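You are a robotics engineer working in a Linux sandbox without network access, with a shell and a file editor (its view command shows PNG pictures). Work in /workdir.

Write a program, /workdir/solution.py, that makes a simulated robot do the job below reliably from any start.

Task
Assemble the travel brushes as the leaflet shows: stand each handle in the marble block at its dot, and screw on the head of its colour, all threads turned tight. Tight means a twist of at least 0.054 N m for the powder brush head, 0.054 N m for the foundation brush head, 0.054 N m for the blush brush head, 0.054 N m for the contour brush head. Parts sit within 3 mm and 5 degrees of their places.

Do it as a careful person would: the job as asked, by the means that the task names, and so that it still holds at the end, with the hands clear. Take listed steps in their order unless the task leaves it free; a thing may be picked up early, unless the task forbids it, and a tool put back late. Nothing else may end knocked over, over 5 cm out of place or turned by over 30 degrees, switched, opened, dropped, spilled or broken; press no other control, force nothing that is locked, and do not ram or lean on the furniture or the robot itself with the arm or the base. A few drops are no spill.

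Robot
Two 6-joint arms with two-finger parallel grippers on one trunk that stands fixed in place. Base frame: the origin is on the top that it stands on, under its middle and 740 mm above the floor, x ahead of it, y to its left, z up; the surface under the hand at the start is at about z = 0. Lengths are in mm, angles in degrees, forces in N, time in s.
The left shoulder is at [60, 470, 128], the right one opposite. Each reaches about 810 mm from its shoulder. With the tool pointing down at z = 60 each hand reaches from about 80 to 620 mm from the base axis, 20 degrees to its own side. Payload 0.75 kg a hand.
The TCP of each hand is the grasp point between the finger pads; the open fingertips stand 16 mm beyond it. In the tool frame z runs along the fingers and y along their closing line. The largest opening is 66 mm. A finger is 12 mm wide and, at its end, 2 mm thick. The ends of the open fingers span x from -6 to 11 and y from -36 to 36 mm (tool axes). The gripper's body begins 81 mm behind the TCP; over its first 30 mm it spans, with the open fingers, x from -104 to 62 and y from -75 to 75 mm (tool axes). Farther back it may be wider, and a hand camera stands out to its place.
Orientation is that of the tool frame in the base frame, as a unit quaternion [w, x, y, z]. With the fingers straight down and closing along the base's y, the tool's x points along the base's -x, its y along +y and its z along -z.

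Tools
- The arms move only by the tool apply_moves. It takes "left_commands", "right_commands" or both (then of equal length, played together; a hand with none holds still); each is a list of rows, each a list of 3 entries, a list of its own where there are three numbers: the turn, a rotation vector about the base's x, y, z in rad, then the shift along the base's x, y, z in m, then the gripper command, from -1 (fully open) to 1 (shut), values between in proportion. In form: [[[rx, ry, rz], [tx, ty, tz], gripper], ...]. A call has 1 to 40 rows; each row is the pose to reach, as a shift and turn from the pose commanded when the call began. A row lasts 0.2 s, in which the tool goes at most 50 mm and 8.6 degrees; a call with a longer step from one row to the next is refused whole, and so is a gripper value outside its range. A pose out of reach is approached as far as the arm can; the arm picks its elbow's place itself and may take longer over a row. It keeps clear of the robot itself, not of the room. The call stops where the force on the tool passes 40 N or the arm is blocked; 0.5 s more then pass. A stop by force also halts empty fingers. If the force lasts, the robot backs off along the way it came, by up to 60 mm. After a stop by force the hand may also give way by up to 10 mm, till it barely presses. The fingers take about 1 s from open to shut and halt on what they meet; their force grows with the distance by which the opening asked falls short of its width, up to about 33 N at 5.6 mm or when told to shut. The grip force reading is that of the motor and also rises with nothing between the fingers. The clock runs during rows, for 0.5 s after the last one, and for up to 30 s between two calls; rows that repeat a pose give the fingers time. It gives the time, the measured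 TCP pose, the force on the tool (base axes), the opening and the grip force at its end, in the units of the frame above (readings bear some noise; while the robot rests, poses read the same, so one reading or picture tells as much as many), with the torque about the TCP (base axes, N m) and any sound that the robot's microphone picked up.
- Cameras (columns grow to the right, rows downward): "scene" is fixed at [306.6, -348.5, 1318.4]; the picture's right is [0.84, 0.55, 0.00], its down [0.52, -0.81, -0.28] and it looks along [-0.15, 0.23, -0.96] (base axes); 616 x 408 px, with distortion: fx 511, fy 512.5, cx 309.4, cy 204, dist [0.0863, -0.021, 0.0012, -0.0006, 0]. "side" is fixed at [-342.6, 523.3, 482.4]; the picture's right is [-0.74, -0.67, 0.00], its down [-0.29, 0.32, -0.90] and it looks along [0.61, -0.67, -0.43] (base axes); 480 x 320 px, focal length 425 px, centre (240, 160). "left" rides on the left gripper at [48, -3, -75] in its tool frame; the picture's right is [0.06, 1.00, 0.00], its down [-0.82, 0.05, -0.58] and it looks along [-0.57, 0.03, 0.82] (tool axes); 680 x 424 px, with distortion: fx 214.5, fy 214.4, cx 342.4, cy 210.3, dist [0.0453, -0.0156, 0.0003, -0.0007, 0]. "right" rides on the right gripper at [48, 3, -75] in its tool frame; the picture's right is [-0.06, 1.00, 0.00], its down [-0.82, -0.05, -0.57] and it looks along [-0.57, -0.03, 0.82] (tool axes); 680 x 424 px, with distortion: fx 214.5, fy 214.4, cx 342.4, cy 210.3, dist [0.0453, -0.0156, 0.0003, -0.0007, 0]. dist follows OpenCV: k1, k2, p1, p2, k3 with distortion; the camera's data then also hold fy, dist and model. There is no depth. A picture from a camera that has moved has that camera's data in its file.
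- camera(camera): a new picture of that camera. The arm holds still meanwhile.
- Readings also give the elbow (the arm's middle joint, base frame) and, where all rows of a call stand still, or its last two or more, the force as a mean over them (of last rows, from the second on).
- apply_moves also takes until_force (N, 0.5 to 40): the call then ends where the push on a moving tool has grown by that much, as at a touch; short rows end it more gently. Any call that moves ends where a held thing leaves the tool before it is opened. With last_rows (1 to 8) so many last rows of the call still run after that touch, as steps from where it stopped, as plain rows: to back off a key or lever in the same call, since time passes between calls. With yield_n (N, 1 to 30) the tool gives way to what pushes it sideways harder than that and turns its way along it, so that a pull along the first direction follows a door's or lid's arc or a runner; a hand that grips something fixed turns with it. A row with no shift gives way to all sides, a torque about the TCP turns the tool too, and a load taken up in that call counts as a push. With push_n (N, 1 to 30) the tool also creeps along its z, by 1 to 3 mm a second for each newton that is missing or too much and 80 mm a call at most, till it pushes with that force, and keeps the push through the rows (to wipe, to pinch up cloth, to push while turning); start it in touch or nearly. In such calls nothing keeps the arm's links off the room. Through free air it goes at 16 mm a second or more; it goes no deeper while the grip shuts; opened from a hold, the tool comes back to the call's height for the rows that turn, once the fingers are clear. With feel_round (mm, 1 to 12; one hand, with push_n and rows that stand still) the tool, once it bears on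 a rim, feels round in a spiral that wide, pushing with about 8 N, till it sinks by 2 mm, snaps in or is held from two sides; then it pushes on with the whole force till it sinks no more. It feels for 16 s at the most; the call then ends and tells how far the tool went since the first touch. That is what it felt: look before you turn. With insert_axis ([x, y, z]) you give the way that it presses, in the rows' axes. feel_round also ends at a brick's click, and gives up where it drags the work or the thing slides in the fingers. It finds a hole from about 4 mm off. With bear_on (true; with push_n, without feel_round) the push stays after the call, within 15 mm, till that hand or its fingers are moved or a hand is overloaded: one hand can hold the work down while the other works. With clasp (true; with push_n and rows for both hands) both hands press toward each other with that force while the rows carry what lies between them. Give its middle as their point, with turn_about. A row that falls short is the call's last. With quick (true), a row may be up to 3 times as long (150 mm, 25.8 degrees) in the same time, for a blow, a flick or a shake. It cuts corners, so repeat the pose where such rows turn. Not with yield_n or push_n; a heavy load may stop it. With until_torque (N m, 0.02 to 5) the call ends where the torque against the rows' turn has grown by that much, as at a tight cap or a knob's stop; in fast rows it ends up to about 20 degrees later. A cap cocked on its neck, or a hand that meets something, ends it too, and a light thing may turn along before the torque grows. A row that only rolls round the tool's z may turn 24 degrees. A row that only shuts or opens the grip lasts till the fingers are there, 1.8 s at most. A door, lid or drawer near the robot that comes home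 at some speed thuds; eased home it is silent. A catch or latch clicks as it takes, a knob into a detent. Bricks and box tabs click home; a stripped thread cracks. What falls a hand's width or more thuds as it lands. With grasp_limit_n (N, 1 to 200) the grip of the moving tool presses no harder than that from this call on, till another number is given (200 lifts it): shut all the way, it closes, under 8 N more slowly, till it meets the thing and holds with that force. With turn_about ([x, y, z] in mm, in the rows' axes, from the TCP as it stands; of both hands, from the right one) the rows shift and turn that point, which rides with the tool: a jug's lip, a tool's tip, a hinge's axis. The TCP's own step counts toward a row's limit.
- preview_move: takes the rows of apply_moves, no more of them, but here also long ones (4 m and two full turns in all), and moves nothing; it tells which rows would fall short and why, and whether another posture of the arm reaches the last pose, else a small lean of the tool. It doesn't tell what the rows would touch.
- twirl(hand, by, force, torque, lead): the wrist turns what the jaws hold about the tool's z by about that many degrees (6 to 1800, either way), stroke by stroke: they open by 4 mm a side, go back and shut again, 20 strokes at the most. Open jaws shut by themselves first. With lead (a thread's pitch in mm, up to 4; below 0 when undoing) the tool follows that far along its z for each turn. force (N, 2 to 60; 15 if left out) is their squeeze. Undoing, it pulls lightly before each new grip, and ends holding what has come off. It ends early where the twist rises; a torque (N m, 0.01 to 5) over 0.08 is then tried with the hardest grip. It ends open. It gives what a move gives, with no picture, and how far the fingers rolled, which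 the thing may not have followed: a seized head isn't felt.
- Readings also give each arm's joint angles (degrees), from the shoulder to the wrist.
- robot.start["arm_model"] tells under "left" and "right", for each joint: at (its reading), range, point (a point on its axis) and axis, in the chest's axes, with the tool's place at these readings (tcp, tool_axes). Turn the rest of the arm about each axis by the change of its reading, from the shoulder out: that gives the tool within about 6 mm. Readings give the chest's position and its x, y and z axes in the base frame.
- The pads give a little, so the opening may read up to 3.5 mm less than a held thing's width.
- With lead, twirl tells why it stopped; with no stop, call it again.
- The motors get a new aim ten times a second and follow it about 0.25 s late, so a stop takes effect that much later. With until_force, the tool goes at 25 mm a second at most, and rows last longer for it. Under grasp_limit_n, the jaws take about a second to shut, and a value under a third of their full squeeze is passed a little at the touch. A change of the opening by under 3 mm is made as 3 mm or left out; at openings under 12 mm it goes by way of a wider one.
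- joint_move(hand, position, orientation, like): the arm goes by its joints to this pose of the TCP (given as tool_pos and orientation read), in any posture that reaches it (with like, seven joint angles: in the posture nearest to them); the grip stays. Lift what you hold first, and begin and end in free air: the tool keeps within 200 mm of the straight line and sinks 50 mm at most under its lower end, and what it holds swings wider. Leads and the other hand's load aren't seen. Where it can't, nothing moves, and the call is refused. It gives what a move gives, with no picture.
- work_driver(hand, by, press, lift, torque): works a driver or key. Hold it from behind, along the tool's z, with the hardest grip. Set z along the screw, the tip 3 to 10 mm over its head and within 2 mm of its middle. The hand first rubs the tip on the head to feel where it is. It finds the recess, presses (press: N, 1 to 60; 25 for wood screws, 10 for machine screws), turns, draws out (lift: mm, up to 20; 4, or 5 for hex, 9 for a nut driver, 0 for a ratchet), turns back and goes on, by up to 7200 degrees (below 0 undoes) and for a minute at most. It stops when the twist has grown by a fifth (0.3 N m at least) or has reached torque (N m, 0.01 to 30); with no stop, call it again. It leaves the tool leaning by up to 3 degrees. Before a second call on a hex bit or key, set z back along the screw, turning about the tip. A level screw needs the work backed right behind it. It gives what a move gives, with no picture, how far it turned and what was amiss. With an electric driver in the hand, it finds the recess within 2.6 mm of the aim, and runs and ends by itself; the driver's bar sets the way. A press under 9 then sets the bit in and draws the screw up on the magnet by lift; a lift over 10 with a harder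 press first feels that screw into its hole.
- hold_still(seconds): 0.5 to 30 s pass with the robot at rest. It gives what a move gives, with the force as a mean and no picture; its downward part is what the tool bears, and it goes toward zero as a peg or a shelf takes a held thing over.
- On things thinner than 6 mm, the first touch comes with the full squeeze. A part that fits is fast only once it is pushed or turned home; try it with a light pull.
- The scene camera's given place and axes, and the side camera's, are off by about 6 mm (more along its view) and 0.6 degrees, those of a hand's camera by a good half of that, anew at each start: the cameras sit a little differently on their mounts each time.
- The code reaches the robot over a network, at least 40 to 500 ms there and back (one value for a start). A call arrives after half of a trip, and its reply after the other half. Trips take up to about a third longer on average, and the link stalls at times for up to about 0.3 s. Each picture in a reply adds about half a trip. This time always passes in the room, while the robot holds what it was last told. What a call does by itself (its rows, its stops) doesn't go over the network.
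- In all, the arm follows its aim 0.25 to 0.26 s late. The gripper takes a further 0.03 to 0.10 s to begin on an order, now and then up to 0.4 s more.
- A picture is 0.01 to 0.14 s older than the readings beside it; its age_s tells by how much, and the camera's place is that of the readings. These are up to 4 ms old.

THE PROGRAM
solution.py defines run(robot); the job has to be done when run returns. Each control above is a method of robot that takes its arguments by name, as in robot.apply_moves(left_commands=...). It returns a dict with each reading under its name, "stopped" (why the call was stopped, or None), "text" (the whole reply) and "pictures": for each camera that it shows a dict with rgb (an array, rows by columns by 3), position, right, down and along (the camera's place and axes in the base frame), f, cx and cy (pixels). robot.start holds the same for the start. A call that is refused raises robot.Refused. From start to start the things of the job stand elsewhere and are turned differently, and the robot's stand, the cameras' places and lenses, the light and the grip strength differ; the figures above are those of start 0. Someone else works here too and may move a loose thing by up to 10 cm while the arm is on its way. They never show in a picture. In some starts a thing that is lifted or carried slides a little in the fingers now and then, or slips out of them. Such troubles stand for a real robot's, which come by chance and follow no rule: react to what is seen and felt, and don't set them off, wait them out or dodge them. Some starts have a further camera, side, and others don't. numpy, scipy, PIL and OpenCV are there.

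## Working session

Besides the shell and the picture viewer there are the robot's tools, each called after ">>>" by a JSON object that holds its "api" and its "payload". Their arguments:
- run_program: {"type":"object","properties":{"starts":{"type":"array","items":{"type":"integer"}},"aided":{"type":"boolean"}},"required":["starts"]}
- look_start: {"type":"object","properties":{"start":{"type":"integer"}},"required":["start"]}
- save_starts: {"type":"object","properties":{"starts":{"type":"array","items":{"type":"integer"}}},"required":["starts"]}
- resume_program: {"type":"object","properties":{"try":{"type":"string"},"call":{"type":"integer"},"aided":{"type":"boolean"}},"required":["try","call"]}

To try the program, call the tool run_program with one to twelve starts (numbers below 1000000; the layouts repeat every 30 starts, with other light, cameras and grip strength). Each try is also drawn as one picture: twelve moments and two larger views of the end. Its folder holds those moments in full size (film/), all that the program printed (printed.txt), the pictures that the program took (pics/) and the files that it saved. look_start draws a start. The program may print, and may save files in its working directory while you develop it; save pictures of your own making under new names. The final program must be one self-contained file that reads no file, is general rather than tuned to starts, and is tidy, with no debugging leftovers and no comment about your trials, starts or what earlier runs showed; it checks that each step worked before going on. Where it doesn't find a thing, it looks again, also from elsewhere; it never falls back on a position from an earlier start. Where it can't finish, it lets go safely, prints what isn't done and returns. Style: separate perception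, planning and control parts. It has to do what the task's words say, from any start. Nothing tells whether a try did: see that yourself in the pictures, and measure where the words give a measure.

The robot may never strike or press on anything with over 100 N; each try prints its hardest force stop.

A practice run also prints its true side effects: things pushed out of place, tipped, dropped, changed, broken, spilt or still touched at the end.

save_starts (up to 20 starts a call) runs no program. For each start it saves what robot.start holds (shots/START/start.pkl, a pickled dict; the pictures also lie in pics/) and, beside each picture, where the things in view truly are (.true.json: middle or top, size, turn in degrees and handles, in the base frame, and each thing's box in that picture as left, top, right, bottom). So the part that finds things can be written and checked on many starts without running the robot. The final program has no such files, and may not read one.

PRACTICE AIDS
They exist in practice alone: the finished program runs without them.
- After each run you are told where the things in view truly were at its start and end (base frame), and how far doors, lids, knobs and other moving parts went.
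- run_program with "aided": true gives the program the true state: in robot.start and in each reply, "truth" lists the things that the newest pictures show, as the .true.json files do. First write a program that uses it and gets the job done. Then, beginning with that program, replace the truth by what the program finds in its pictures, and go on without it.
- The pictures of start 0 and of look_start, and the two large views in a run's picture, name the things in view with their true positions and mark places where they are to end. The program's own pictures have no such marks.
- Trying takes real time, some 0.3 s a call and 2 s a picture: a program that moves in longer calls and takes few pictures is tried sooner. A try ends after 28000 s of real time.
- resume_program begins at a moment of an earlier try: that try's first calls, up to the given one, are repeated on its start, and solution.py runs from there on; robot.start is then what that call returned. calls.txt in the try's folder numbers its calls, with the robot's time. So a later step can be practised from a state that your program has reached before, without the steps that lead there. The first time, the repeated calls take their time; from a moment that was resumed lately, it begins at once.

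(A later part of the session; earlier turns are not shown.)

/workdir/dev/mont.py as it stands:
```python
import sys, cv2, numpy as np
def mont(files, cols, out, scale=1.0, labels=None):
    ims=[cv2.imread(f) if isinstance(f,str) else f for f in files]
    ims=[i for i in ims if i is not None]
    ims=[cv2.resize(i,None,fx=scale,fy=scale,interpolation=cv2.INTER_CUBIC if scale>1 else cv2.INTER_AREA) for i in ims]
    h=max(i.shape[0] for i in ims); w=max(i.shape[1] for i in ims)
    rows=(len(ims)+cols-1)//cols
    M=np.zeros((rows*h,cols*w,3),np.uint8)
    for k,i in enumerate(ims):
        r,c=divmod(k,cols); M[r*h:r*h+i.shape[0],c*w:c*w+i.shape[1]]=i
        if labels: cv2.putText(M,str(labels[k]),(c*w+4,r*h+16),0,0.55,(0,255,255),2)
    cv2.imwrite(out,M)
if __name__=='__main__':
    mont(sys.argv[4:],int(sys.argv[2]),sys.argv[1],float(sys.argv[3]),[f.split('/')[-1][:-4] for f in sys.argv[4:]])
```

```bash
cd /workdir && grep -n "TROUBLE\|STOPPED\|CHECKPOINT" runs/023_start3/log.txt | cut -c1-260 | head -50; echo; grep -n "TROUBLE\|STOPPED" runs/023_start20/log.txt runs/023_start21/log.txt | cut -c1-260
```

```text
47:62  CHECKPOINT bearings call 33
132:176  CHECKPOINT handle_teal call 93
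225:287  TROUBLE the block is not where it was ['succeeds', 'fit', 'stand_handle', 'see_block']
259:332  TROUBLE the block is not where it was ['succeeds', 'fit', 'stand_handle', 'see_block']
263:346  STOPPED left stopped in row 20 (left hand): the held thing left the tool; the commanded pose is now the measured one [-1.0, -1.1, 0.4] [82.84 18.64 89.81 -6.3  55.03  6.  ]
264:347  TROUBLE the left arm stopped in row 20 (left hand): the held thing left the tool; the commanded pose is now the measured one ['succeeds', '<lambda>', 'put_down', 'travel', 'follow', 'play']
275:363  TROUBLE the pink handle has left the fingers ['succeeds', 'fit', 'stand_handle', 'begin_placing', 'see_held']
358:458  TROUBLE the pink handle does not go into its socket ['succeeds', 'fit', 'stand_handle']
433:550  TROUBLE the pink handle does not go into its socket ['succeeds', 'fit', 'stand_handle']
435:555  STOPPED right stopped in row 6 (right hand): the force on the tool passed its limit at 40 N (the readings are from after the [-8.0, -12.9, -9.4] [ 55.56  19.43  85.91  17.52  64.31 -46.79]
436:556  TROUBLE the right arm stopped in row 6 (right hand): the force on the tool passed its limit at 40 N (the readings are from after the stop); the commanded pose is now the measured one ['succeeds', 'park', 'travel', 'follow', 'play']
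455:580  CHECKPOINT handle_pink call 323
512:664  CHECKPOINT handle_purple call 363
554:721  TROUBLE the block is not where it was ['succeeds', 'fit', 'stand_handle', 'begin_placing', 'see_block']
576:750  TROUBLE the block is not where it was ['succeeds', 'fit', 'stand_handle', 'begin_placing', 'see_block']
616:792  TROUBLE the block is not where it was ['succeeds', 'fit', 'stand_handle', 'begin_placing', 'see_block']
638:821  TROUBLE the block is not where it was ['succeeds', 'fit', 'stand_handle', 'begin_placing', 'see_block']
677:863  TROUBLE the block is not where it was ['succeeds', 'fit', 'stand_handle', 'begin_placing', 'see_block']
689:882  CHECKPOINT handle_black call 478
740:988  TROUBLE the teal handle is not where it was ['succeeds', 'fit', 'fetch', 'pick_up', 'take_lying', 'recognise', 'see_part']
813:1192  TROUBLE the teal handle is not to be found ['succeeds', 'fit', 'fetch', 'pick_up', 'find']
886:1395  TROUBLE the teal handle is not to be found ['succeeds', 'fit', 'fetch', 'pick_up', 'find']
959:1599  TROUBLE the teal handle is not to be found ['succeeds', 'fit', 'fetch', 'pick_up', 'find']
1032:1802  TROUBLE the teal handle is not to be found ['succeeds', 'fit', 'fetch', 'pick_up', 'find']
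1037:1810  CHECKPOINT head_teal call 793
1038:1810  CHECKPOINT head_pink call 793
1101:1937  STOPPED right stopped in row 11 (right hand): the torque grew by the amount asked; the commanded pose is now the measured on [-1.9, -1.0, 1.0] [ 47.38   6.16 101.87   8.06  75.07 -33.25]
1110:1958  CHECKPOINT head_purple call 879
1111:1958  CHECKPOINT head_black call 879

runs/023_start20/log.txt:314:411  TROUBLE the black handle does not go into its socket ['succeeds', 'fit', 'stand_handle']
runs/023_start20/log.txt:342:441  TROUBLE the block is not where it was ['succeeds', 'inspect', 'not_in_place', 'see_block']
runs/023_start20/log.txt:425:540  STOPPED right stopped in row 11 (right hand): the torque grew by the amount asked; the commanded pose is now the measured on [0.8, 1.6, 0.0] [ 76.92  20.46  85.12  -2.16  71.38 -22.3 ]
runs/023_start20/log.txt:434:566  STOPPED right stopped in row 7 (right hand): the held thing left the tool; the commanded pose is now the measured one [1.3, -0.7, 0.3] [ 76.31  21.2   83.81  -3.04  72.59 -68.62]
runs/023_start20/log.txt:540:703  STOPPED right stopped in row 10 (right hand): the torque grew by the amount asked; the commanded pose is now the measured on [0.3, -0.9, -0.1] [ 84.21  15.37  92.78  -1.88  69.08 -26.62]
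runs/023_start20/log.txt:578:743  TROUBLE the block is not where it was ['succeeds', 'fit', 'set_head', 'begin_placing', 'see_block']
runs/023_start20/log.txt:641:839  STOPPED right stopped in row 10 (right hand): the torque grew by the amount asked; the commanded pose is now the measured on [0.6, 2.5, -0.9] [ 65.14  35.83  59.59  -2.5   81.59 -24.57]
runs/023_start20/log.txt:703:943  STOPPED right stopped in row 10 (right hand): the torque grew by the amount asked; the commanded pose is now the measured on [1.7, 1.7, 1.6] [ 70.7   27.89  73.62  -2.85  76.51 -30.41]
runs/023_start20/log.txt:716:966  TROUBLE the block is not where it was ['succeeds', 'inspect', 'not_in_place', 'see_block']
runs/023_start21/log.txt:270:416  TROUBLE the block is not where it was ['succeeds', 'inspect', 'not_in_place', 'see_block']
runs/023_start21/log.txt:353:556  STOPPED right stopped in row 10 (right hand): the torque grew by the amount asked; the commanded pose is now the measured on [1.3, 4.5, 1.7] [ 71.02  27.09  74.65  -1.2   74.41 -32.4 ]
runs/023_start21/log.txt:386:603  TROUBLE the block is not where it was ['succeeds', 'fit', 'set_head', 'begin_placing', 'see_block']
runs/023_start21/log.txt:425:662  STOPPED right stopped in row 7 (right hand): the torque grew by the amount asked; the commanded pose is now the measured one [1.0, 2.1, 0.9] [ 73.25  42.98  49.59  -1.5   85.2  -71.13]
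runs/023_start21/log.txt:442:743  STOPPED right stopped in row 3 (right hand): the torque grew by the amount asked; the commanded pose is now the measured one [0.3, 0.2, -0.8] [  73.25   41.43   50.21   -1.61   84.5  -140.75]
runs/023_start21/log.txt:523:897  STOPPED right stopped in row 10 (right hand): the torque grew by the amount asked; the commanded pose is now the measured on [-1.0, 0.5, -0.1] [ 64.9    5.75 106.82  -0.87  63.42 -28.29]
runs/023_start21/log.txt:590:1038  STOPPED right stopped in row 10 (right hand): the torque grew by the amount asked; the commanded pose is now the measured on [-2.6, -5.0, -0.2] [ 68.65  16.28  91.63  -1.46  68.79 -27.27]
runs/023_start21/log.txt:602:1065  TROUBLE the block is not where it was ['succeeds', 'inspect', 'not_in_place', 'see_block']
```

View /workdir/runs/023_start3/film.png

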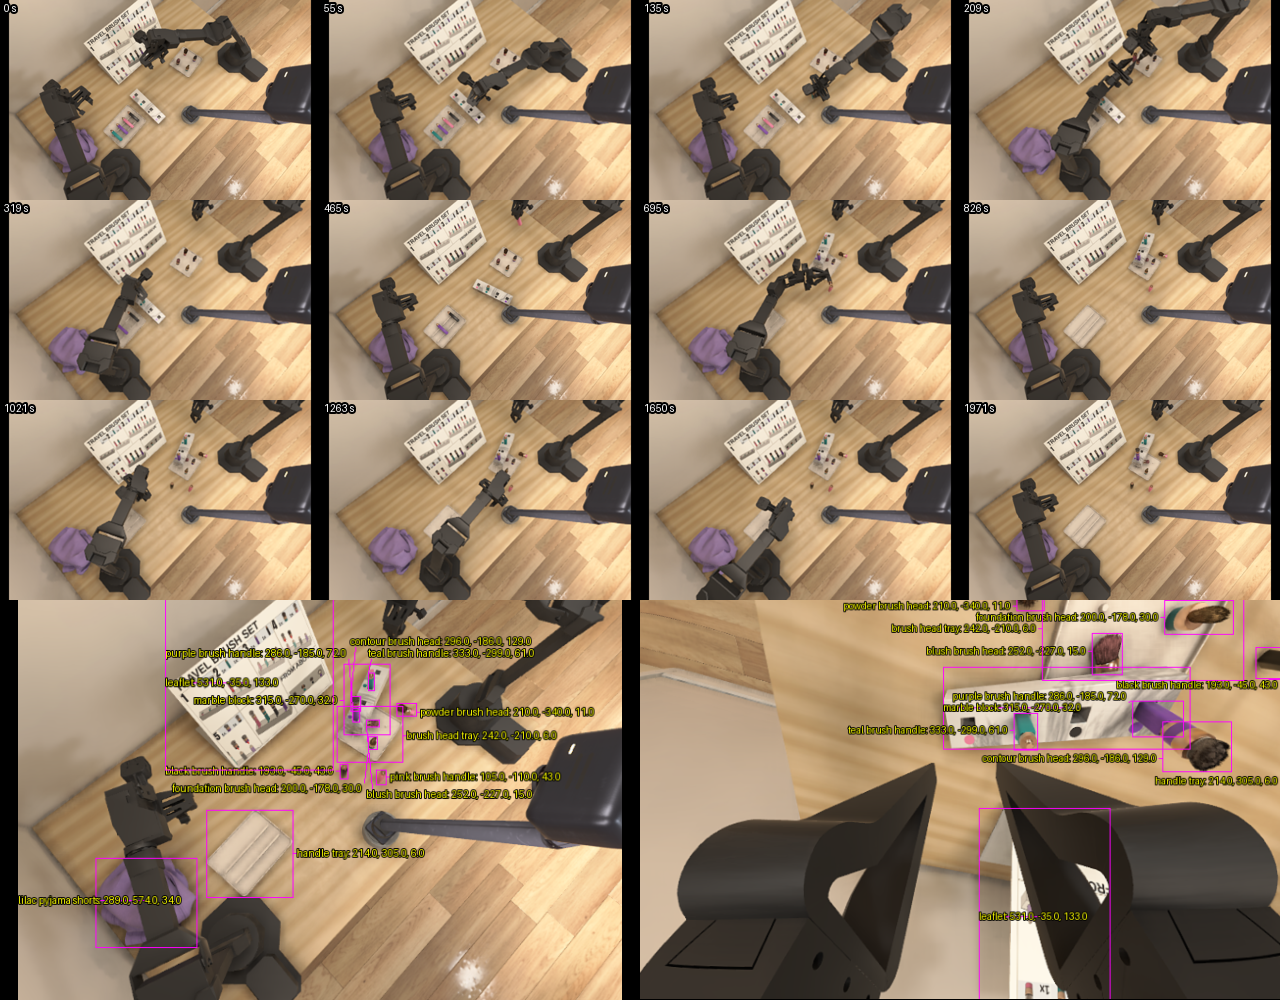

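```bash
cd /workdir && sed -n 195,290p runs/023_start3/log.txt | grep -v "nudge" | cut -c1-210
```

```text
258  follow the pink handle 0.91/0.80 raw [-0.05  0.04 -0.02  0.03 -0.01 -0.06] at [299.61 143.53  71.2 ] sd [0.7  0.15 0.68]
258  follow the pink handle 0.92/0.80 raw [-0.09  0.04 -0.04  0.03 -0.01 -0.05] at [299.62 143.46  71.15] sd [1.19 0.16 1.16]
258  hold  [20.59 -0.24 58.01] [-19.37   0.2  -53.93] 0.8
258  block (112, 0.86, array([-0.02, -0.18,  0.08, -0.19, -0.04, -0.03]), array([203.95, 139.18,  36.47]))
260   view 43 left [290.45 133.71 110.84] 15.0
260  follow the pink handle 0.92/0.74 raw [ 0.08  0.13  0.06  0.08 -0.01 -0.13] at [299.58 144.16  50.87] sd [0.63 0.14 0.62]
260  follow the pink handle 0.92/0.74 raw [ 0.07  0.15  0.    0.1  -0.07 -0.12] at [299.58 144.06  50.67] sd [1.18 0.15 1.14]
260  hold  [20.6  -0.33 58.  ] [-19.37   0.26 -53.92] 0.74
260  block (100, 0.87, array([ 0.06, -0.15,  0.23,  0.17,  0.06,  0.06]), array([203.88, 139.33,  36.7 ]))
266  enter socket [-2.   -2.16  7.16] [-2.78 -1.64  2.05] [-1.84  1.25  0.87] [5.3, -8.4, 8.7]
267   view 44 left [289.73 135.38 106.92] 15.0
267  follow the pink handle 0.35/0.55 raw [ 0.86  0.12  0.85  0.09 -0.16 -0.1 ] at [298.72 146.09  47.08] sd [0.59 0.14 0.57]
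267  follow the pink handle 0.31/0.81 raw [ 2.53 -0.02 -0.09  0.01 -3.14  0.07] at [298.69 148.68  47.58] sd [1.17 0.14 1.13]
267  hold SLID [23.15 -0.32 56.94] [-22.3    0.26 -52.78] 0.81
267  block (96, 0.88, array([-0.01, -0.32,  0.02,  0.  ,  0.1 , -0.03]), array([203.89, 139.65,  36.73]))
274  enter socket [-2.39 -2.21  6.35] [-3.34 -1.06  1.97] [-2.91  1.44  1.58] [5.3, -7.0, 7.0]
275   view 45 left [290.34 135.53 109.05] 15.0
275  follow the pink handle 0.87/0.70 raw [ 0.52 -0.03  0.32 -0.08 -0.15 -0.09] at [299.79 145.45  49.12] sd [0.89 0.14 0.83]
275  follow the pink handle 0.52/0.81 raw [ 2.48 -0.09 -0.03 -0.12 -2.54 -0.09] at [299.73 147.88  49.62] sd [1.26 0.14 1.1 ]
275  hold  [23.27 -0.28 56.9 ] [-22.43   0.21 -52.73] 0.7
275  block (100, 0.89, array([-0.19, -0.05, -0.26,  0.01, -0.05,  0.01]), array([204.08, 139.7 ,  36.47]))
282  enter socket [-2.33 -2.51  7.24] [-3.19 -1.79  2.29] [-0.61  0.32 -4.02] [8.2, -11.4, 1.8]
285  seated [ -2.18   1.45 -16.47] [-1.5, 4.7, 20.5]
287   view 46 left [287.71 136.94  98.73] 15.0
287  follow the pink handle 0.30/0.32 raw [-1.46  0.01 -1.42  0.08  0.01  0.05] at [295.7  147.58  38.21] sd [0.77 0.14 0.7 ]
287  follow the pink handle 0.86/0.35 raw [ 1.94  0.09 -6.4   0.06 -2.8   0.09] at [296.29 151.45  33.42] sd [1.27 0.15 1.09]
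287  SWUNG 0.89 0.49
287  hold  [29.25 -1.29 54.34] [-24.33   1.13 -51.86] 0.49
287  block None
287  TROUBLE the block is not where it was ['succeeds', 'fit', 'stand_handle', 'see_block']
291   route left 11 12.0 [np.float64(41.8), np.float64(53.0)] [ 21.79 -12.48 106.13  -3.49  86.36  -2.87]
296   route right 14 16.0 [np.float64(126.5), np.float64(158.0)] [ 73.28  30.89  40.61   5.04  91.67 -14.95]
300   view 47 right [203.71  49.22 256.48] 38.0
300  find block (160, 0.8888888888888888, array([204.87, 137.2 ,  35.8 ]))
300  bends the pink handle [105.73   0.  ]
300   route right 14 16.0 [np.float64(158.0), np.float64(127.3)] [ 20.71 -13.39 107.01   0.68  84.     1.62]
305  placing left the pink handle 90.0
305   route left 11 12.0 [np.float64(53.2), np.float64(33.3)] [ 56.76   1.88 109.25  -1.89  49.35 -39.33]
310   view 48 left [290.54 129.26 132.05] 15.0
310  follow the pink handle 0.70/0.13 raw [-1.46 -0.12 -1.21  0.    0.2  -0.02] at [299.83 141.38  72.32] sd [0.3  0.15 0.23]
310  follow the pink handle 0.84/0.61 raw [-14.41  -0.28   0.89  -0.15  11.21  -0.24] at [300.22 127.82  72.04] sd [1.19 0.13 1.03]
310  hold SLID [16.32 -1.13 58.56] [-13.8    1.01 -55.6 ] 0.61
310  block (116, 0.9, array([ 0.62, -2.55,  0.52, -1.63,  0.07,  0.08]), array([204.19, 139.74,  36.29]))
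312   view 49 left [289.15 132.72 107.24] 15.0
312  follow the pink handle 0.92/0.63 raw [-1.05 -0.21 -1.01 -0.09  0.13 -0.02] at [298.37 144.74  48.13] sd [0.63 0.12 0.66]
312  follow the pink handle 0.92/0.70 raw [-0.96 -0.22 -0.7  -0.17  0.51 -0.02] at [298.44 144.5   48.01] sd [1.09 0.13 1.28]
312  hold  [16.   -1.02 58.88] [-13.68   0.93 -55.64] 0.63
312  block (98, 0.87, array([ 0.67, -0.26,  0.23,  0.31, -0.32, -0.18]), array([203.51, 139.97,  36.52]))
319  enter socket [-2.41 -1.39  6.51] [-3.51 -0.21  3.53] [-2.71  1.11  2.72] [4.6, -9.7, 9.4]
320   view 50 left [289.12 133.79 108.65] 15.0
320  follow the pink handle 0.89/0.38 raw [ 0.6  -0.25  0.64 -0.17 -0.16 -0.03] at [298.17 145.77  49.53] sd [0.57 0.12 0.6 ]
320  follow the pink handle 0.75/0.43 raw [ 1.33 -0.33  7.6  -0.15 -1.98 -0.01] at [296.96 145.82  57.32] sd [1.12 0.13 1.33]
320  SWUNG 0.5 0.86
320  hold  [18.24  0.01 58.64] [-16.22  -0.12 -54.96] 0.86
320  block (98, 0.88, array([ 0.08,  0.15,  0.17, -0.12,  0.09,  0.04]), array([203.43, 139.81,  36.69]))
328  enter socket [-2.   -2.28  6.33] [-1.96 -1.39  1.58] [-1.15 -0.17 -3.92] [4.7, -8.2, 0.4]
330  seated [ -1.86   0.28 -17.66] [-3.6, 6.0, 19.5]
332   view 51 left [287.03 134.23 102.35] 15.0
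332  follow the pink handle 0.00/0.36 raw [-2.16 -0.2  -2.42  0.08 -0.02  0.02] at [295.  146.7  42.7] sd [0.21 0.12 0.26]
332  follow the pink handle 0.81/0.37 raw [ 0.95 -0.01 -4.45 -0.1  -2.66  0.01] at [295.4  149.02  39.48] sd [1.32 0.13 1.21]
332   0.91 0.4
332  hold  [18.24  0.02 58.69] [-16.25  -0.1  -54.95] 0.36
332  block None
332  TROUBLE the block is not where it was ['succeeds', 'fit', 'stand_handle', 'see_block']
337   route left 12 13.0 [np.float64(34.7), np.float64(53.0)] [ 21.79 -12.48 106.13  -3.49  86.36  -2.87]
340  put down the pink handle [140. -10.   0.] -73.41
340   route left 20 21.0 [np.float64(56.2), np.float64(30.0)] [82.89 19.46 92.08 -6.22 52.05  6.2 ]
346  STOPPED left stopped in row 20 (left hand): the held thing left the tool; the commanded pose is now the measured one [-1.0, -1.1, 0.4] [82.84 18.64 89.81 -6.3  55.03  6.  ]
347  TROUBLE the left arm stopped in row 20 (left hand): the held thing left the tool; the commanded pose is now the measured one ['succeeds', '<lambda>', 'put_down', 'travel', 'follow', 'play']
347   route left 22 24.0 [np.float64(47.6), np.float64(101.7)] [ 70.87  10.61  72.55  -9.06 110.8  154.86]
352   view 52 left [203.46 139.56 255.98] 0.0
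352  find block None
352   route left 27 29.0 [np.float64(101.2), np.float64(54.7)] [ 64.27  -7.72  94.71   3.4   79.63 -30.84]
359   view 53 left [203.14 139.2  256.59] 0.0
359  find block (135, 0.9712230215827338, array([162.78, -27.69,  38.28]))
359  bends the pink handle [73.66 79.57]
359  placing left the pink handle 90.0
359   route left 10 11.0 [np.float64(54.7), np.float64(33.3)] [ 73.41  28.37  68.85 -12.21  75.63  -2.54]
363   view 54 left [247.02  -8.5  133.14] 0.0
363  TROUBLE the pink handle has left the fingers ['succeeds', 'fit', 'stand_handle', 'begin_placing', 'see_held']
367   route left 14 15.0 [np.float64(72.1), np.float64(53.0)] [ 21.79 -12.48 106.13  -3.49  86.36  -2.87]
371   route right 13 14.0 [np.float64(127.0), np.float64(131.9)] [ 71.53  -7.75  94.36   5.55  76.82 -17.87]
375   view 55 right [ 162.61 -117.25  255.94] 38.0
375  find block (171, 0.95, array([163.03, -26.47,  35.2 ]))
375  bends the pink handle [75.97 78.91]
375   route right 4 6.0 [np.float64(133.2), np.float64(88.9)] [ 59.25   2.33 101.39  13.87  55.48 -35.06]
377   view 56 right [249.8  -83.32 168.72] 38.0
377  found the pink handle [299.99 181.72  13.16] [-0.97  0.26 -0.  ] 0.58 0.82
377  found the black handle [218.67 219.17  25.96] [ 0.98  0.22 -0.05] 0.68 0.66
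377  pick up left the pink handle 0.0
377   route right 10 12.0 [np.float64(88.9), np.float64(127.3)] [ 20.71 -13.39 107.01   0.68  84.     1.62]
381   route left 8 10.0 [np.float64(53.7), np.float64(41.6)] [ 49.88  13.22 102.43  -3.46  64.32  30.43]
384   view 57 left [320.82 177.15  79.99] 66.0
384  follow the pink handle 0.64/0.73 raw [-0.08 10.78 -3.4  -0.14 -1.84 -0.02] at [347.09 180.44  13.36] sd [2.73 0.22 0.62]
384  recognise the pink handle pink 0.64 0.73
```

```bash
cd /workdir && cat src/j_planning.py src/k_grips.py
```

```text
# ======================================================================================
# Planning: what stands where, and clear ways between
# ======================================================================================

SIDE = {"left": 1, "right": -1}
ELBOW_ROOM = {"left": 595.0, "right": 670.0}        # how far to its side an upper arm may lean back
POST = (np.array([0.0, 0.0, 0.0]), np.array([-110.0, 0.0, 450.0]), 45.0)
TRAVEL_HEIGHT = 125.0


def dotted(*corners, spacing=14.0):
    """Points along a chain of straight lines."""
    corners = np.array(corners, float)
    return np.vstack([np.linspace(a, b, int(np.linalg.norm(b - a) / spacing) + 2)
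                      for a, b in zip(corners, corners[1:])])


FINGER_POINTS = np.vstack([
    dotted([8.6, 1, 16.5], [15, 17, -18], [20, 31, -46], [22, 42, -46], [22, 42, -81]),
    dotted([-1.5, 1, 16], [-19, 17, -32], [-30, 31, -60], [-30, 42, -60], [-30, 42, -81])])
PALM_POINTS = np.vstack(
    [dotted([-104, s * 35, z], [-40, s * 75, z], [30, s * 75, z], [69, s * 25, z], [69, 0, z])
     for s in (-1, 1) for z in (-81, -120)]
    + [dotted([-104, y, -81], [60, y, -81]) for y in (-30, 0, 30)]
    + [dotted([66, -22, -62], [66, 22, -62]), ring(40, 8, -160), ring(40, 8, -200)])


def capsule_distance(points, a, b, radius):
    share = np.clip((points - a) @ (b - a) / ((b - a) @ (b - a)), 0, 1)
    return np.linalg.norm(points - a - share[:, None] * (b - a), axis=1) - radius


def box_distance(excess):
    return np.linalg.norm(np.maximum(excess, 0), axis=1) + np.minimum(excess.max(1), 0)


class Table:
    """The things on the table, as last seen."""

    def __init__(self):
        self.block = None
        self.leaflet = None
        self.bare = None
        self.handles = {colour: Handle(colour) for colour in LEAFLET_ORDER}
        self.heads = {colour: Head(colour) for colour in LEAFLET_ORDER}
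        self.parts = [*self.handles.values(), *self.heads.values()]

    def place_of(self, part):
        """The pose in which a part is to end."""
        height = -SOCKET_DEPTH + (0.0 if isinstance(part, Handle) else COLLAR_TOP)
        return self.block @ pose(None, SOCKETS[part.colour] + Z * height)

    def set_block(self, block):
        self.block = block
        for part in self.parts:
            if part.in_place:
                part.pose = self.place_of(part)

    def may_hold(self, places):
        """Which of these places are on the table or on the block, and not behind the leaflet."""
        possible = (np.abs(places[:, :2] - (260, 0)) < (300, 520)).all(1)
        local = apply(inverse(self.block), places)
        possible &= (np.abs(local[:, :2]) < BLOCK_HALF).all(1) == (places[:, 2] > BLOCK_TOP)
        if self.leaflet is not None:
            local = apply(inverse(self.leaflet), places)
            possible &= (local[:, 0] < 5) | (np.abs(local[:, 1]) > LEAFLET_HALF + local[:, 0])
        return possible

    def distance(self, points, ignore=()):
        """How near these points come to anything."""
        distances = [points[:, 2], capsule_distance(points, *POST)]
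        if self.block is not None:
            local = apply(inverse(self.block), points)
            distances.append(box_distance(np.c_[np.abs(local[:, :2]) - BLOCK_HALF, local[:, 2]]))
        if self.leaflet is not None:
            local = apply(inverse(self.leaflet), points)
            distances.append(box_distance(np.c_[local @ unit(np.cross(LEAFLET_RISE, Y)),
                                                np.abs(local[:, 1]) - LEAFLET_HALF, local[:, 2] - LEAFLET_RISE[2]]))
        for part in self.parts:
            if part.pose is not None and part not in ignore:
                ends = apply(part.pose, [Z * 8, Z * (part.length - 8)])
                distances.append(capsule_distance(points, *ends, part.radius + 2))
        return min(distance.min() for distance in distances)


def hand_points(opening):
    return np.vstack([PALM_POINTS] + [finger_points(FINGER_POINTS, opening, side) for side in (-1, 1)])


def swing(start, goal):
    """Joint readings evenly from one posture to another."""
    count = int(np.max(np.abs(goal - start) / rad([4, 4, 5, 7, 7, 7]))) + 1
    return [start + (goal - start) * k / count for k in range(1, count + 1)]


class Planner:
    """Finds postures and routes for one arm that keep clear of the table's things and of the other hand."""

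    def __init__(self, arm):
        self.arm, self.table = arm, arm.table

    def posture(self, goal, seed=None, roll_slack=0.0):
        """Joint readings for a true pose of the tool, or None. The wrist may fall short by `roll_slack`."""
        limits = self.arm.kinematics.limits + rad([[2, -2], [2, -2], [10, -2], [2, -2], [3, -3], [2, -2]])
        if seed is None:
            side = SIDE[self.arm.hand]
            bearing = -side * heading(goal[:3, 3] - self.arm.kinematics.shoulder)
            seed = np.r_[bearing, rad([5, 95, 0, 80]), wrap(bearing + side * heading(-goal[:3, 0]))]
        q = self.arm.model.solve(goal, seed)
        if q is None:
            return None
        q[5] = wrap(q[5])
        within = np.clip(q, *limits.T)
        return within if np.all(np.abs(within - q) <= [0, 0, 0, 0, 0, roll_slack]) else None

    def shape(self, opening=None):
        """Points of the hand and of what it holds, in the tool frame."""
        arm = self.arm
        points = hand_points(arm.opening if opening is None else opening)
        if arm.held is not None:
            rims = [ring(arm.held.radius, 6, z) for z in np.linspace(0, arm.held.length, 5)]
            points = np.vstack([points, apply(arm.hold, np.vstack(rims))])
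        return points

    def clearance(self, q, shape, ignore=(), other_hand=True):
        """The least gap between the arm in this posture and anything else; also its tool and lowest point."""
        arm, other = self.arm, self.arm.other
        tool = arm.model.tool(q)
        points = apply(tool, shape)
        back = 15 * np.cos(q[1]) - 310 * np.sin(q[1])
        elbow = abs(arm.kinematics.shoulder[1]) + back * np.sin(q[0]) + 45 * abs(np.cos(q[0]))
        gap = min(self.table.distance(points, [*ignore, arm.held, other.held]), ELBOW_ROOM[arm.hand] - elbow)
        if other_hand:
            other_tool = other.tool
            if np.linalg.norm(tool[:3, 3] - other_tool[:3, 3]) < 450:
                gap = min(gap, cdist(points, apply(other_tool, hand_points(other.opening))).min() - 5)
        return gap, tool[:3, 3], points[:, 2].min()

    def assess(self, tools, opening, ignore=(), roll_slack=0.0):
        """Over these poses of the hand: the elbow's least bend, the least gap, and the wrist's greatest roll."""
        postures = [self.posture(tool, None, roll_slack) for tool in tools]
        if any(q is None for q in postures):
            return 0.0, -np.inf, np.inf
        gap = min(self.clearance(q, hand_points(opening), ignore, False)[0] for q in postures)
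        return min(q[2] for q in postures), gap, max(abs(q[5]) for q in postures)

    def detours(self, q):
        """Postures from which this one is well approached."""
        tool = self.arm.model.tool(q)
        outward = unit((tool[:3, 3] - self.arm.kinematics.shoulder) * [1, 1, 0])
        across = np.cross(Z, outward)
        found = [q]
        for up, out, aside, lean in ((45, 0, 0, 0), (110, 0, 0, 0), (70, 45, 0, 0), (140, 90, 0, 0), (45, 0, 0, 15),
                                     (110, 0, 0, 30), (10, -20, 80, 0), (10, -20, -80, 0)):
            goal = pose(rot(-across * rad(lean)) @ tool[:3, :3], tool[:3, 3] + Z * up + outward * out + across * aside)
            via = self.posture(goal, q, rad(10))
            if via is not None and abs(via[5] - q[5]) < 1:
                found.append(via)
        return found

    def route(self, goal):
        """A clear path of joint readings to this posture. It keeps high between its ends."""
        start, shape = self.arm.joints, self.shape()
        ends = [self.clearance(q, shape) for q in (start, goal)]
        least = min(ends[0][0], ends[1][0], 8.0) - 3.0
        legs = {}

        def leg(a, b):
            key = a.tobytes() + b.tobytes()
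            if key not in legs:
                path, shortfall = swing(a, b), 0.0
                for q in path:
                    gap, place, low = self.clearance(q, shape)
                    wanted = min(25.0, *(end[0] + 0.2 * np.linalg.norm(place - end[1]) for end in ends))
                    height = min(TRAVEL_HEIGHT, *(end[2] + 0.7 * np.linalg.norm((place - end[1])[:2]) for end in ends))
                    shortfall = max(shortfall, wanted - gap, (height - low) / 4, np.inf if gap < least else 0)
                    if shortfall == np.inf:
                        break
                legs[key] = (path if np.any(a != b) else [], shortfall)
            return legs[key]

        def length(stops):
            return sum(len(swing(a, b)) for a, b in zip(stops, stops[1:]))

        best, best_cost = None, np.inf
        arrivals = self.detours(goal)
        for stops in sorted(([start, a, b, goal] for a in self.detours(start) for b in arrivals), key=length):
            if length(stops) >= best_cost:
                break
            paths, shortfalls = zip(*(leg(a, b) for a, b in zip(stops, stops[1:])))
            cost = length(stops) + 3 * max(shortfalls)
            if cost < best_cost:
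                best, best_cost = sum(paths, []), cost
        if best is None:
            raise Trouble(f"the {self.arm.hand} arm has no clear way")
        note("route", self.arm.hand, len(best), best_cost, [round(e[0], 1) for e in ends], np.degrees(goal), level=2)  #DEV
        return best or [goal]

    def vantage(self, target, yaw, pitch, distance, least_gap=20.0):
        """The posture whose camera sees the target clear of the fingers, or None."""
        R = downward(yaw, pitch)
        q = self.posture(pose(R, target - R @ (np.array([48.0, 0, -75]) + unit([-0.25, 0, 1]) * distance)))
        return q if q is not None and self.clearance(q, self.shape())[0] >= least_gap else None
# ======================================================================================
# Planning: grips
# ======================================================================================

SIDE_GRIP_POINT = np.array([3.0, 0.0, 10.5])
EASY_BEND = rad(43)         # an elbow that is straighter than this steers poorly


def side_grip(part, lean):
    """The tool's pose for taking a lying part near its foot, with the camera toward its top."""
    R = downward(heading(-part.pose[:3, 2]), lean)
    return pose(R, apply(part.pose, Z * part.side_grip) - R @ SIDE_GRIP_POINT)


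def top_grip(part, T, yaw, height):
    """The tool's pose for taking an upright part from above, as near to this yaw as its faces allow."""
    if part.square:
        yaw += wrap(heading(T[:3, 0]) - yaw, np.pi / 2)
    return pose(turn_onto(Z, T[:3, 2]) @ downward(yaw, part.top_lean), apply(T, Z * height))


def backed(tool, back, aside=0.0):
    """A tool pose drawn back along its fingers, and shifted toward its camera's side."""
    return tool @ pose(None, (aside, 0.0, -back))


def is_from_above(hold):
    return hold[2, 2] < -0.72


def offering(hand, hold):
    """The pose in which a hand offers a part upright to the other, and joint readings near it."""
    side = SIDE[hand]
    level = np.c_[Z, -side * X, -side * Y]
    R = turn_onto(level @ hold[:3, 2], Z) @ level
    return pose(R, np.array([240.0, -side * 90.0, 200.0]) - R @ hold[:3, 3]), rad([63, 18, 107, 138, 43, 33])


def plan_side_grip(arm, part):
    """How far this arm leans its tool to take a lying part, or None."""
    for lean in rad([0, 7, 14, 20]):
        bend, gap, _ = arm.planner.assess([backed(side_grip(part, lean), 55)], 38, [part], roll_slack=rad(6))
        if bend > 0.7 * EASY_BEND and gap > 15:
            return lean
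    return None


def plan_top_grip(arm, part, T):
    """The yaw at which this arm best takes a part that stands in pose T, or None."""
    best, best_merit = None, -np.inf
    for yaw in rad(np.arange(0, 360, 90 if part.square else 30)):
        grip = top_grip(part, T, yaw, part.top_grip)
        stations = [backed(grip, 62, 50), backed(grip, 45), backed(grip, 15)]
        bend, gap, roll = arm.planner.assess(stations, 46, [part])
        merit = min(gap, 14) + 30 * min(bend, rad(55)) - 2 * roll
        if bend > 0.7 * EASY_BEND and gap > 1 and roll < rad(160) and merit > best_merit:
            best, best_merit = yaw, merit
    return best


def resting_grip(part, hold, spot, yaw):
    """The tool's pose that has the held part standing or lying at this spot."""
    upright = is_from_above(hold)
    R = downward(yaw, part.top_lean if upright else 0.0)
    axis = R @ hold[:3, 2]
    R = turn_onto(axis, Z if upright else unit(axis * [1, 1, 0])) @ R
    point = apply(hold, Z * (0.0 if upright else part.length / 2))
    return pose(R, spot + Z * (0.0 if upright else part.radius) - R @ point)


def plan_put_down(arm, spots, radii, taker=None):
    """A bare spot and a yaw for putting down what the arm holds, within the taker's reach if there is one."""
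    part, hold = arm.held, arm.hold
    needed = 30.0 if is_from_above(hold) else part.length / 2 + 20
    reach = np.max([np.linalg.norm(spots - one.kinematics.shoulder, axis=1) for one in (arm, taker or arm)], axis=0)
    costs = np.where(radii >= needed, np.maximum(reach, 505) - np.minimum(radii, needed + 55), np.inf)
    outward = heading(-arm.kinematics.shoulder + X * 200)
    while costs.min() < np.inf:
        spot = spots[costs.argmin()]
        costs[np.linalg.norm(spots - spot, axis=1) < 25] = np.inf
        for yaw in outward + rad([0, 45, -45, 90, -90]) if arm.table.distance(spot[None] + Z * 50) > 35 else ():
            grip = resting_grip(part, hold, spot, yaw)
            bend, gap, _ = arm.planner.assess([shifted(grip, Z * 20), backed(grip, 60)], 44)
            if bend > EASY_BEND and gap > 12 and (taker is None or plan_top_grip(taker, part, grip @ hold) is not None):
                return spot, yaw
    raise Trouble(f"there is no free spot for {part}")
```

```bash
cd /workdir && for s in 20 21 3; do echo "== $s"; grep -n "placing.*handle\|enter socket\|seated\|hold SLID\|SWUNG\|TRUE.*handle" runs/023_start$s/log.txt | awk -F: '$1<520 || 0' | cut -d: -f2- | cut -c1-150 | head -48; done
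```

```text
== 20
109  placing right the teal handle 90.0
119  enter socket [ 2.31 -2.55  6.74] [ 2.71 -0.43  1.82] [ 1.01  0.48 -4.67] [3.1, 12.8, -0.2]
122  seated [  1.13   1.21 -21.56] [2.1, 1.1, 12.7]
125  TRUE the teal handle [179.0, -40.0, 51.0] -164.0 0 [8.0, 93.0]
177  placing right the pink handle 90.0
190  enter socket [ 1.57 -2.4   5.71] [ 2.63 -0.65  2.2 ] [ 1.03  0.41 -6.37] [0.9, 16.6, 0.5]
192  seated [  1.17   0.91 -23.21] [-0.5, 1.3, 9.7]
195  TRUE the pink handle [119.0, -57.0, 51.0] -163.0 0 [8.0, 93.0]
251  placing right the purple handle 90.0
264  enter socket [-0.06 -3.22  4.99] [ 2.85 -2.42  2.02] [ 0.88 -0.47 -3.71] [4.2, 9.6, 4.7]
266  seated [  0.53   0.03 -24.95] [0.8, 1.9, 5.9]
269  TRUE the purple handle [298.0, -6.0, 51.0] -164.0 0 [8.0, 93.0]
367  placing right the black handle 90.0
377  enter socket [ 2.   -1.97  7.3 ] [ 2.67 -0.7   2.58] [2.54 0.37 1.45] [5.7, 14.1, 7.2]
386  enter socket [ 1.72 -2.7   5.06] [ 1.96 -1.78  2.1 ] [ 0.42  1.2  -1.32] [5.1, 13.9, 2.4]
387  hold SLID [23.47  0.62 57.76] [-21.18  -0.51 -53.24] 0.86
394  enter socket [ 2.47 -1.74  6.03] [ 2.82 -2.19  3.37] [2.46 1.42 1.52] [5.7, 14.7, 5.8]
400  enter socket [ 1.45 -1.23  4.76] [ 1.94 -0.89  1.08] [ 0.48  0.65 -3.29] [5.4, 15.3, 1.5]
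403  seated [  1.07   1.39 -15.79] [0.3, -1.2, 16.4]
404  hold SLID [22.04  0.9  58.32] [-19.72  -0.79 -53.79] 0.79
411  enter socket [ 1.77 -1.68  6.44] [ 2.58 -1.83  1.58] [ 0.51  0.29 -1.36] [5.5, 14.5, 2.5]
422  placing right the black handle 90.0
434  enter socket [ 1.27 -2.63  5.3 ] [ 1.75 -2.19  1.22] [ 0.47 -0.39 -4.74] [5.8, 17.0, 2.6]
437  seated [  1.08   0.21 -18.32] [0.5, -1.9, 16.8]
439  TRUE the black handle [239.0, -23.0, 51.0] -164.0 0 [8.0, 93.0]
471  TRUE the teal handle [179.0, -40.0, 51.0] -164.0 0 [8.0, 93.0]
473  TRUE the teal handle [179.0, -40.0, 51.0] -164.0 0 [8.0, 93.0]
484  TRUE the teal handle [179.0, -40.0, 52.0] -164.0 1 [9.0, 95.0]
486  TRUE the teal handle [180.0, -39.0, 54.0] -164.0 1 [11.0, 96.0]
585  TRUE the teal handle [179.0, -39.0, 51.0] -165.0 0 [8.0, 93.0]
615  TRUE the pink handle [120.0, -56.0, 51.0] -164.0 0 [8.0, 93.0]
617  TRUE the pink handle [120.0, -56.0, 51.0] -164.0 0 [8.0, 93.0]
629  TRUE the pink handle [119.0, -56.0, 51.0] -164.0 0 [8.0, 93.0]
631  TRUE the pink handle [119.0, -56.0, 51.0] -164.0 0 [8.0, 93.0]
== 21
98  hold SLID [-21.69   0.21   9.28] [57.3  -0.07 -0.53] 0.98
136  placing right the teal handle 90.0
152  enter socket [-1.52 -2.93  6.1 ] [-3.48 -2.94  1.15] [-0.53  0.27 -6.1 ] [-2.6, -13.3, 0.4]
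156  seated [ -0.36   0.55 -25.27] [0.6, 4.9, 6.6]
159  TRUE the teal handle [230.0, -16.0, 51.0] 88.0 0 [8.0, 93.0]
220  placing right the pink handle 90.0
239  enter socket [-3.14 -1.82  4.55] [-1.85 -1.53 -0.17] [-0.37  0.23 -4.75] [-3.8, -17.8, 0.9]
242  seated [ -0.26   0.38 -26.51] [-0.7, -1.4, 4.2]
246  TRUE the pink handle [232.0, 46.0, 51.0] 88.0 0 [8.0, 93.0]
270  hold SLID [-21.6    0.18   9.44] [57.3   0.11 -0.05] 0.91
308  placing right the purple handle 90.0
325  enter socket [-1.6  -2.74  5.39] [-3.38 -1.83  0.56] [-0.49 -0.   -5.97] [-3.7, -7.5, -0.2]
328  seated [ -1.12   0.45 -26.59] [-1.5, 2.1, 7.7]
331  TRUE the purple handle [226.0, -140.0, 51.0] 88.0 0 [8.0, 93.0]
390  placing right the black handle 90.0
406  enter socket [-1.33 -1.34  6.23] [-2.81 -0.91  1.64] [-0.7   0.   -6.87] [-4.0, -13.6, 0.0]
409  seated [ -0.46   0.47 -26.09] [0.7, 3.4, 6.9]
413  TRUE the black handle [228.0, -78.0, 51.0] 88.0 0 [8.0, 93.0]
464  TRUE the teal handle [230.0, -17.0, 51.0] 88.0 0 [8.0, 93.0]
468  TRUE the teal handle [230.0, -17.0, 51.0] 88.0 0 [8.0, 93.0]
486  TRUE the teal handle [230.0, -17.0, 54.0] 88.0 1 [11.0, 97.0]
489  TRUE the teal handle [231.0, -16.0, 55.0] 88.0 1 [12.0, 97.0]
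579  TRUE the teal handle [230.0, -16.0, 51.0] 85.0 0 [8.0, 93.0]
640  TRUE the pink handle [232.0, 45.0, 53.0] 88.0 1 [11.0, 96.0]
644  TRUE the pink handle [233.0, 46.0, 55.0] 88.0 1 [13.0, 98.0]
766  TRUE the pink handle [232.0, 46.0, 51.0] 85.0 0 [8.0, 93.0]
795  hold SLID [-1.04 -0.04 19.73] [  1.01   0.03 -57.29] 0.93
812  TRUE the purple handle [226.0, -140.0, 51.0] 88.0 0 [8.0, 93.0]
815  TRUE the purple handle [226.0, -140.0, 51.0] 88.0 0 [8.0, 93.0]
820  hold SLID [-1.29 -0.07 19.89] [  2.31   0.04 -57.25] 0.85
833  TRUE the purple handle [226.0, -141.0, 53.0] 88.0 1 [10.0, 96.0]
836  TRUE the purple handle [227.0, -140.0, 52.0] 88.0 1 [9.0, 94.0]
== 3
88  hold SLID [-22.46  -0.12  18.13] [ 55.58  -0.03 -13.92] 0.86
158  placing left the teal handle 90.0
170  enter socket [-2.74 -2.32  6.65] [-2.23 -1.65  1.67] [-0.53 -0.81 -5.03] [5.3, -11.0, 2.2]
173  seated [ -1.41  -0.5  -23.5 ] [-0.4, 2.5, 14.8]
176  TRUE the teal handle [237.0, 140.0, 51.0] -179.0 0 [8.0, 93.0]
254  placing left the pink handle 90.0
266  enter socket [-2.   -2.16  7.16] [-2.78 -1.64  2.05] [-1.84  1.25  0.87] [5.3, -8.4, 8.7]
267  hold SLID [23.15 -0.32 56.94] [-22.3    0.26 -52.78] 0.81
274  enter socket [-2.39 -2.21  6.35] [-3.34 -1.06  1.97] [-2.91  1.44  1.58] [5.3, -7.0, 7.0]
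282  enter socket [-2.33 -2.51  7.24] [-3.19 -1.79  2.29] [-0.61  0.32 -4.02] [8.2, -11.4, 1.8]
285  seated [ -2.18   1.45 -16.47] [-1.5, 4.7, 20.5]
287  SWUNG 0.89 0.49
305  placing left the pink handle 90.0
310  hold SLID [16.32 -1.13 58.56] [-13.8    1.01 -55.6 ] 0.61
319  enter socket [-2.41 -1.39  6.51] [-3.51 -0.21  3.53] [-2.71  1.11  2.72] [4.6, -9.7, 9.4]
320  SWUNG 0.5 0.86
328  enter socket [-2.   -2.28  6.33] [-1.96 -1.39  1.58] [-1.15 -0.17 -3.92] [4.7, -8.2, 0.4]
330  seated [ -1.86   0.28 -17.66] [-3.6, 6.0, 19.5]
359  placing left the pink handle 90.0
415  placing right the pink handle -90.0
425  enter socket [-2.57  1.31  6.44] [-2.75  1.35  1.98] [-2.82 -0.9   1.32] [4.4, 12.0, 8.3]
426  hold SLID [23.73  0.45 53.91] [-21.6   -0.27 -53.07] 0.86
433  enter socket [-2.25  1.93  6.33] [-2.36  0.93  2.53] [-3.05 -1.6   1.6 ] [4.3, 9.7, 10.5]
434  hold SLID [26.12  0.49 52.64] [-24.66  -0.33 -51.72] 0.79
440  enter socket [-2.53  2.34  5.51] [-3.62  1.55  1.93] [-3.28 -2.54  1.16] [4.8, 9.6, 13.6]
449  enter socket [-2.12  2.2   5.12] [-3.35  1.62  1.54] [-0.64 -1.59 -1.4 ] [0.8, 3.0, 7.3]
458  enter socket [-1.89  1.9   5.54] [-3.51  0.89  2.29] [-0.3  -2.95 -2.39] [1.1, 5.2, 5.9]
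470  hold SLID [30.54  0.67 49.66] [-30.04  -0.57 -48.79] 0.83
499  placing right the pink handle -90.0
512  enter socket [-2.68  2.21  5.49] [-3.    1.59  1.71] [-2.43 -1.1   1.22] [2.2, 5.5, 5.5]
513  hold SLID [21.91  0.57 54.95] [-21.55  -0.51 -53.09] 0.68
521  enter socket [-2.34  1.81  5.01] [-3.45  0.92  2.34] [-3.23 -0.58  1.4 ] [2.1, 3.5, 9.4]
522  hold SLID [23.38  0.33 54.15] [-23.04  -0.29 -52.46] 0.64
531  enter socket [-1.75  1.82  5.85] [-3.94  1.13  2.03] [-3.59 -2.64  1.33] [3.3, 9.2, 14.2]
532  hold SLID [26.6   0.19 52.3 ] [-26.81  -0.12 -50.64] 0.73
538  enter socket [-1.34  1.27  5.14] [-2.28  1.36  1.58] [-2.4  -2.24  0.54] [3.4, 6.9, 13.4]
547  enter socket [-1.2   1.66  6.05] [-2.7   1.03  1.76] [-0.45 -1.04 -3.76] [1.7, 3.3, 6.1]
550  seated [ -0.92  -2.46 -14.5 ] [0.0, -3.2, 17.3]
566  SWUNG 0.48 0.76
645  placing right the purple handle 90.0
658  enter socket [-2.43 -2.19  6.71] [-1.78 -2.61  1.86] [-1.03 -0.83 -5.88] [-7.3, -9.0, -0.3]
661  seated [  0.16  -0.97 -22.36] [4.8, 1.0, 12.2]
664  TRUE the purple handle [281.0, -188.0, 74.0] -65.0 13 [30.0, 118.0]
```

```bash
cd /workdir
for l in 342 578 716; do sed -n "$((l-4)),$((l+4))p" runs/023_start20/log.txt | cut -c1-170; echo; done; for l in 386; do sed -n "$((l-4)),$((l+4))p" runs/023_start21/log.txt | cut -c1-170; echo; done; cat dev/tools.py
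```

```text
439  CHECKPOINT handle_black call 250
439   route right 5 7.0 [np.float64(20.7), np.float64(109.1)] [ 52.1   -6.42 113.03  32.18  53.27 -70.12]
441   view 67 right [ 227.42 -121.69  181.64] 30.0
441  block None
441  TROUBLE the block is not where it was ['succeeds', 'inspect', 'not_in_place', 'see_block']
441  bends the teal head [55.78 81.29]
441   route right 8 10.0 [np.float64(107.5), np.float64(101.9)] [ 20.75 -27.84 130.46  20.01  68.09 -77.69]
444   view 68 right [ 253.07 -328.33  167.92] 30.0
444  found the teal head [ 200.98 -240.01   27.15] [ 0. -0.  1.] 0.83 0.85

743  follow the purple head 0.80/0.89 raw [-0.33 -0.15  0.62 -0.11 -0.02  0.01] at [295.39 -12.83 116.85] sd [0.54 0.27 1.1 ]
743  follow the purple head 0.79/0.92 raw [-0.44 -0.23  0.82 -0.2   0.1   0.01] at [295.45 -13.04 117.19] sd [0.92 0.47 2.23]
743  hold  [-0.1  -0.14 20.1 ] [  0.21   0.14 -57.3 ] 0.89
743  block None
743  TROUBLE the block is not where it was ['succeeds', 'fit', 'set_head', 'begin_placing', 'see_block']
746   route right 12 14.0 [np.float64(44.9), np.float64(85.5)] [ 22.21 -12.52 106.04  -1.94  83.28  -0.19]
749   route right 11 13.0 [np.float64(85.2), np.float64(118.2)] [ 65.72  -4.9   91.8    4.71  76.48 -27.11]
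752   view 99 right [ 203.9  -128.36  254.4 ] 18.2
752  find block (105, 0.875, array([204.23, -32.05,  35.54]))

962  CHECKPOINT head_black call 616
962   route right 16 17.0 [np.float64(6.3), np.float64(81.2)] [ 52.34  -6.32 112.96  32.13  53.11 -69.91]
966   view 116 right [ 227.9  -120.35  186.91] 30.2
966  block None
966  TROUBLE the block is not where it was ['succeeds', 'inspect', 'not_in_place', 'see_block']
966   route right 10 12.0 [np.float64(82.5), np.float64(85.5)] [ 22.21 -12.52 106.04  -1.94  83.28  -0.19]

603  follow the pink head 0.80/0.90 raw [ 0.9   0.48 -1.28 -0.09 -0.2   0.02] at [236.15  44.69 115.93] sd [0.47 0.28 1.09]
603  follow the pink head 0.80/0.93 raw [ 0.3   0.13  0.82  0.31 -0.81  0.04] at [236.33  44.66 116.75] sd [0.88 0.51 2.49]
603  hold  [-0.87 -0.08 21.67] [  0.21   0.26 -57.3 ] 0.9
603  block None
603  TROUBLE the block is not where it was ['succeeds', 'fit', 'set_head', 'begin_placing', 'see_block']
607   route right 15 17.0 [np.float64(42.4), np.float64(126.3)] [ 22.4  -13.05 107.31  -1.49  82.33   3.44]
612   route right 10 12.0 [np.float64(126.4), np.float64(137.3)] [ 60.7   -5.72  93.24   6.35  76.19 -28.71]
615   view 72 right [ 232.85 -140.71  255.93] 18.5
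615  find block (83, 0.9880952380952381, array([231.64, -47.98,  34.78]))

import sys; sys.path.insert(0,'/workdir/dev')
import build,cv2,numpy as np,json,pickle,glob
from mont import mont
g=build.load(); globals().update(g)
def truth(s): return {t['name']:t for f in glob.glob(f'/workdir/shots/{s%30}/pics/*.true.json') for t in json.load(open(f))['things']}
HEADN=dict(pink='powder',teal='foundation',black='blush',purple='contour')
def overlay(v,T,edges,size=420,reach=2,hidden=None,pad=12):
    px=v.project(apply(T,edges.points)); f,n,ins,fd=locate_edges(v,T,edges,reach,hidden)
    ok=v.shows(px,None) | True
    lo=np.maximum(px.min(0)-pad,0); hi=np.minimum(px.max(0)+pad,[680,424]); c=(lo+hi)/2; s=size/max(hi-lo)
    M=np.array([[s,0,size/2-s*c[0]],[0,s,size/2-s*c[1]]])
    im=cv2.warpAffine(v.bgr,M,(size,size),flags=cv2.INTER_CUBIC)
    P=lambda p:tuple(np.round((M@np.r_[p,1])*4).astype(int))
    for p,q,a,b in zip(px,f,ins,fd):
        if a: cv2.circle(im,P(p),5,(0,255,0) if b and np.linalg.norm(p-q)<.7 else (0,0,255),-1,cv2.LINE_AA,2)
        if b and np.linalg.norm(p-q)>=.7: cv2.line(im,P(p),P(q),(0,255,255),1,cv2.LINE_AA,2)
    return im
def eye_of(v,T): return apply(inverse(T),v.camera[:3,3])
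def lying(c,yaw):
    h=rot(Z*rad(yaw))@X; return pose(np.c_[Z,np.cross(h,Z),h],np.array(c)-h*42.5)
def part_of(v,kind,colour):
    for k,c,P,D,ip in v.d['parts']:
        if k==kind and c==colour:
            p=(Handle if k=='Handle' else Head)(c); p.pose,p.doubt,p.in_place=P,D,ip; return p
def crop(v,box,s=4):
    return cv2.resize(v.bgr[box[1]:box[3],box[0]:box[2]],None,fx=s,fy=s,interpolation=cv2.INTER_CUBIC)
import re
def followed(run):
    """(view number, kind, colour) of each follow in a run's log"""
    out=[];n=None
    for l in open(f'/workdir/runs/{run}/log.txt'):
        m=re.search(r'view (\d+)',l); n=int(m[1]) if m else n
        m=re.search(r'follow the (\w+) (\w+)',l)
        if m and (n,m[2].capitalize(),m[1]) not in out: out.append((n,m[2].capitalize(),m[1]))
    return out
def show_fits(items,cols=6,size=280):
    """the pose as it stood at the next view, drawn on each view"""
    ims=[];lab=[]
    for run,n in items:
        v=load_view(run,n); k,c=[f[1:] for f in followed(run) if f[0]==n][-1]
        try: w=load_view(run,n+1)
        except FileNotFoundError: w=v
        p=part_of(w,k,c)
        if c in v.d['held'] and k.lower() in v.d['held']: p.pose=v.tool@inverse(w.tool)@p.pose if w.hand==v.hand else part_of(v,k,c).pose
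        ims.append(overlay(v,p.pose,part_edges(p)(eye_of(v,p.pose)),size)); lab.append(n)
    mont(ims,cols,'/workdir/view/m.png',1,lab)
def moves(run):
    out=[]
    with open(f'/workdir/runs/{run}/moves.pkl','rb') as f:
        while True:
            try: out.append(pickle.load(f))
            except EOFError: return out
def plot(series,size=(500,330),title=''):
    """series: (xs, ys, colour, joined)"""
    im=np.full((size[1],size[0],3),255,np.uint8); A=np.vstack([np.c_[s[0],s[1]] for s in series]); lo,hi=A.min(0),A.max(0); lo,hi=lo-.06*(hi-lo)-1e-6,hi+.06*(hi-lo)+1e-6
    P=lambda x,y:(int((x-lo[0])/(hi[0]-lo[0])*size[0]),int((hi[1]-y)/(hi[1]-lo[1])*size[1]))
    for ax in(0,1):
        r=(hi[ax]-lo[ax])/6; st=10**np.floor(np.log10(r)); st*=min((1,2,5,10),key=lambda k:abs(k*st-r))
        for t in np.arange(np.ceil(lo[ax]/st),hi[ax]/st)*st:
            a,b=(P(t,lo[1]),P(t,hi[1])) if ax==0 else (P(lo[0],t),P(hi[0],t)); cv2.line(im,a,b,(220,220,220)); cv2.putText(im,f'{t:.3g}',(a[0]+2,a[1]-3),0,.38,(0,0,0))
    for xs,ys,c,j in series:
        pts=[P(x,y) for x,y in zip(xs,ys)]
        for p in pts: cv2.circle(im,p,2,c,-1)
        if j: cv2.polylines(im,[np.array(pts)],False,c)
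    cv2.putText(im,title,(50,16),0,.5,(0,0,0)); return im
```

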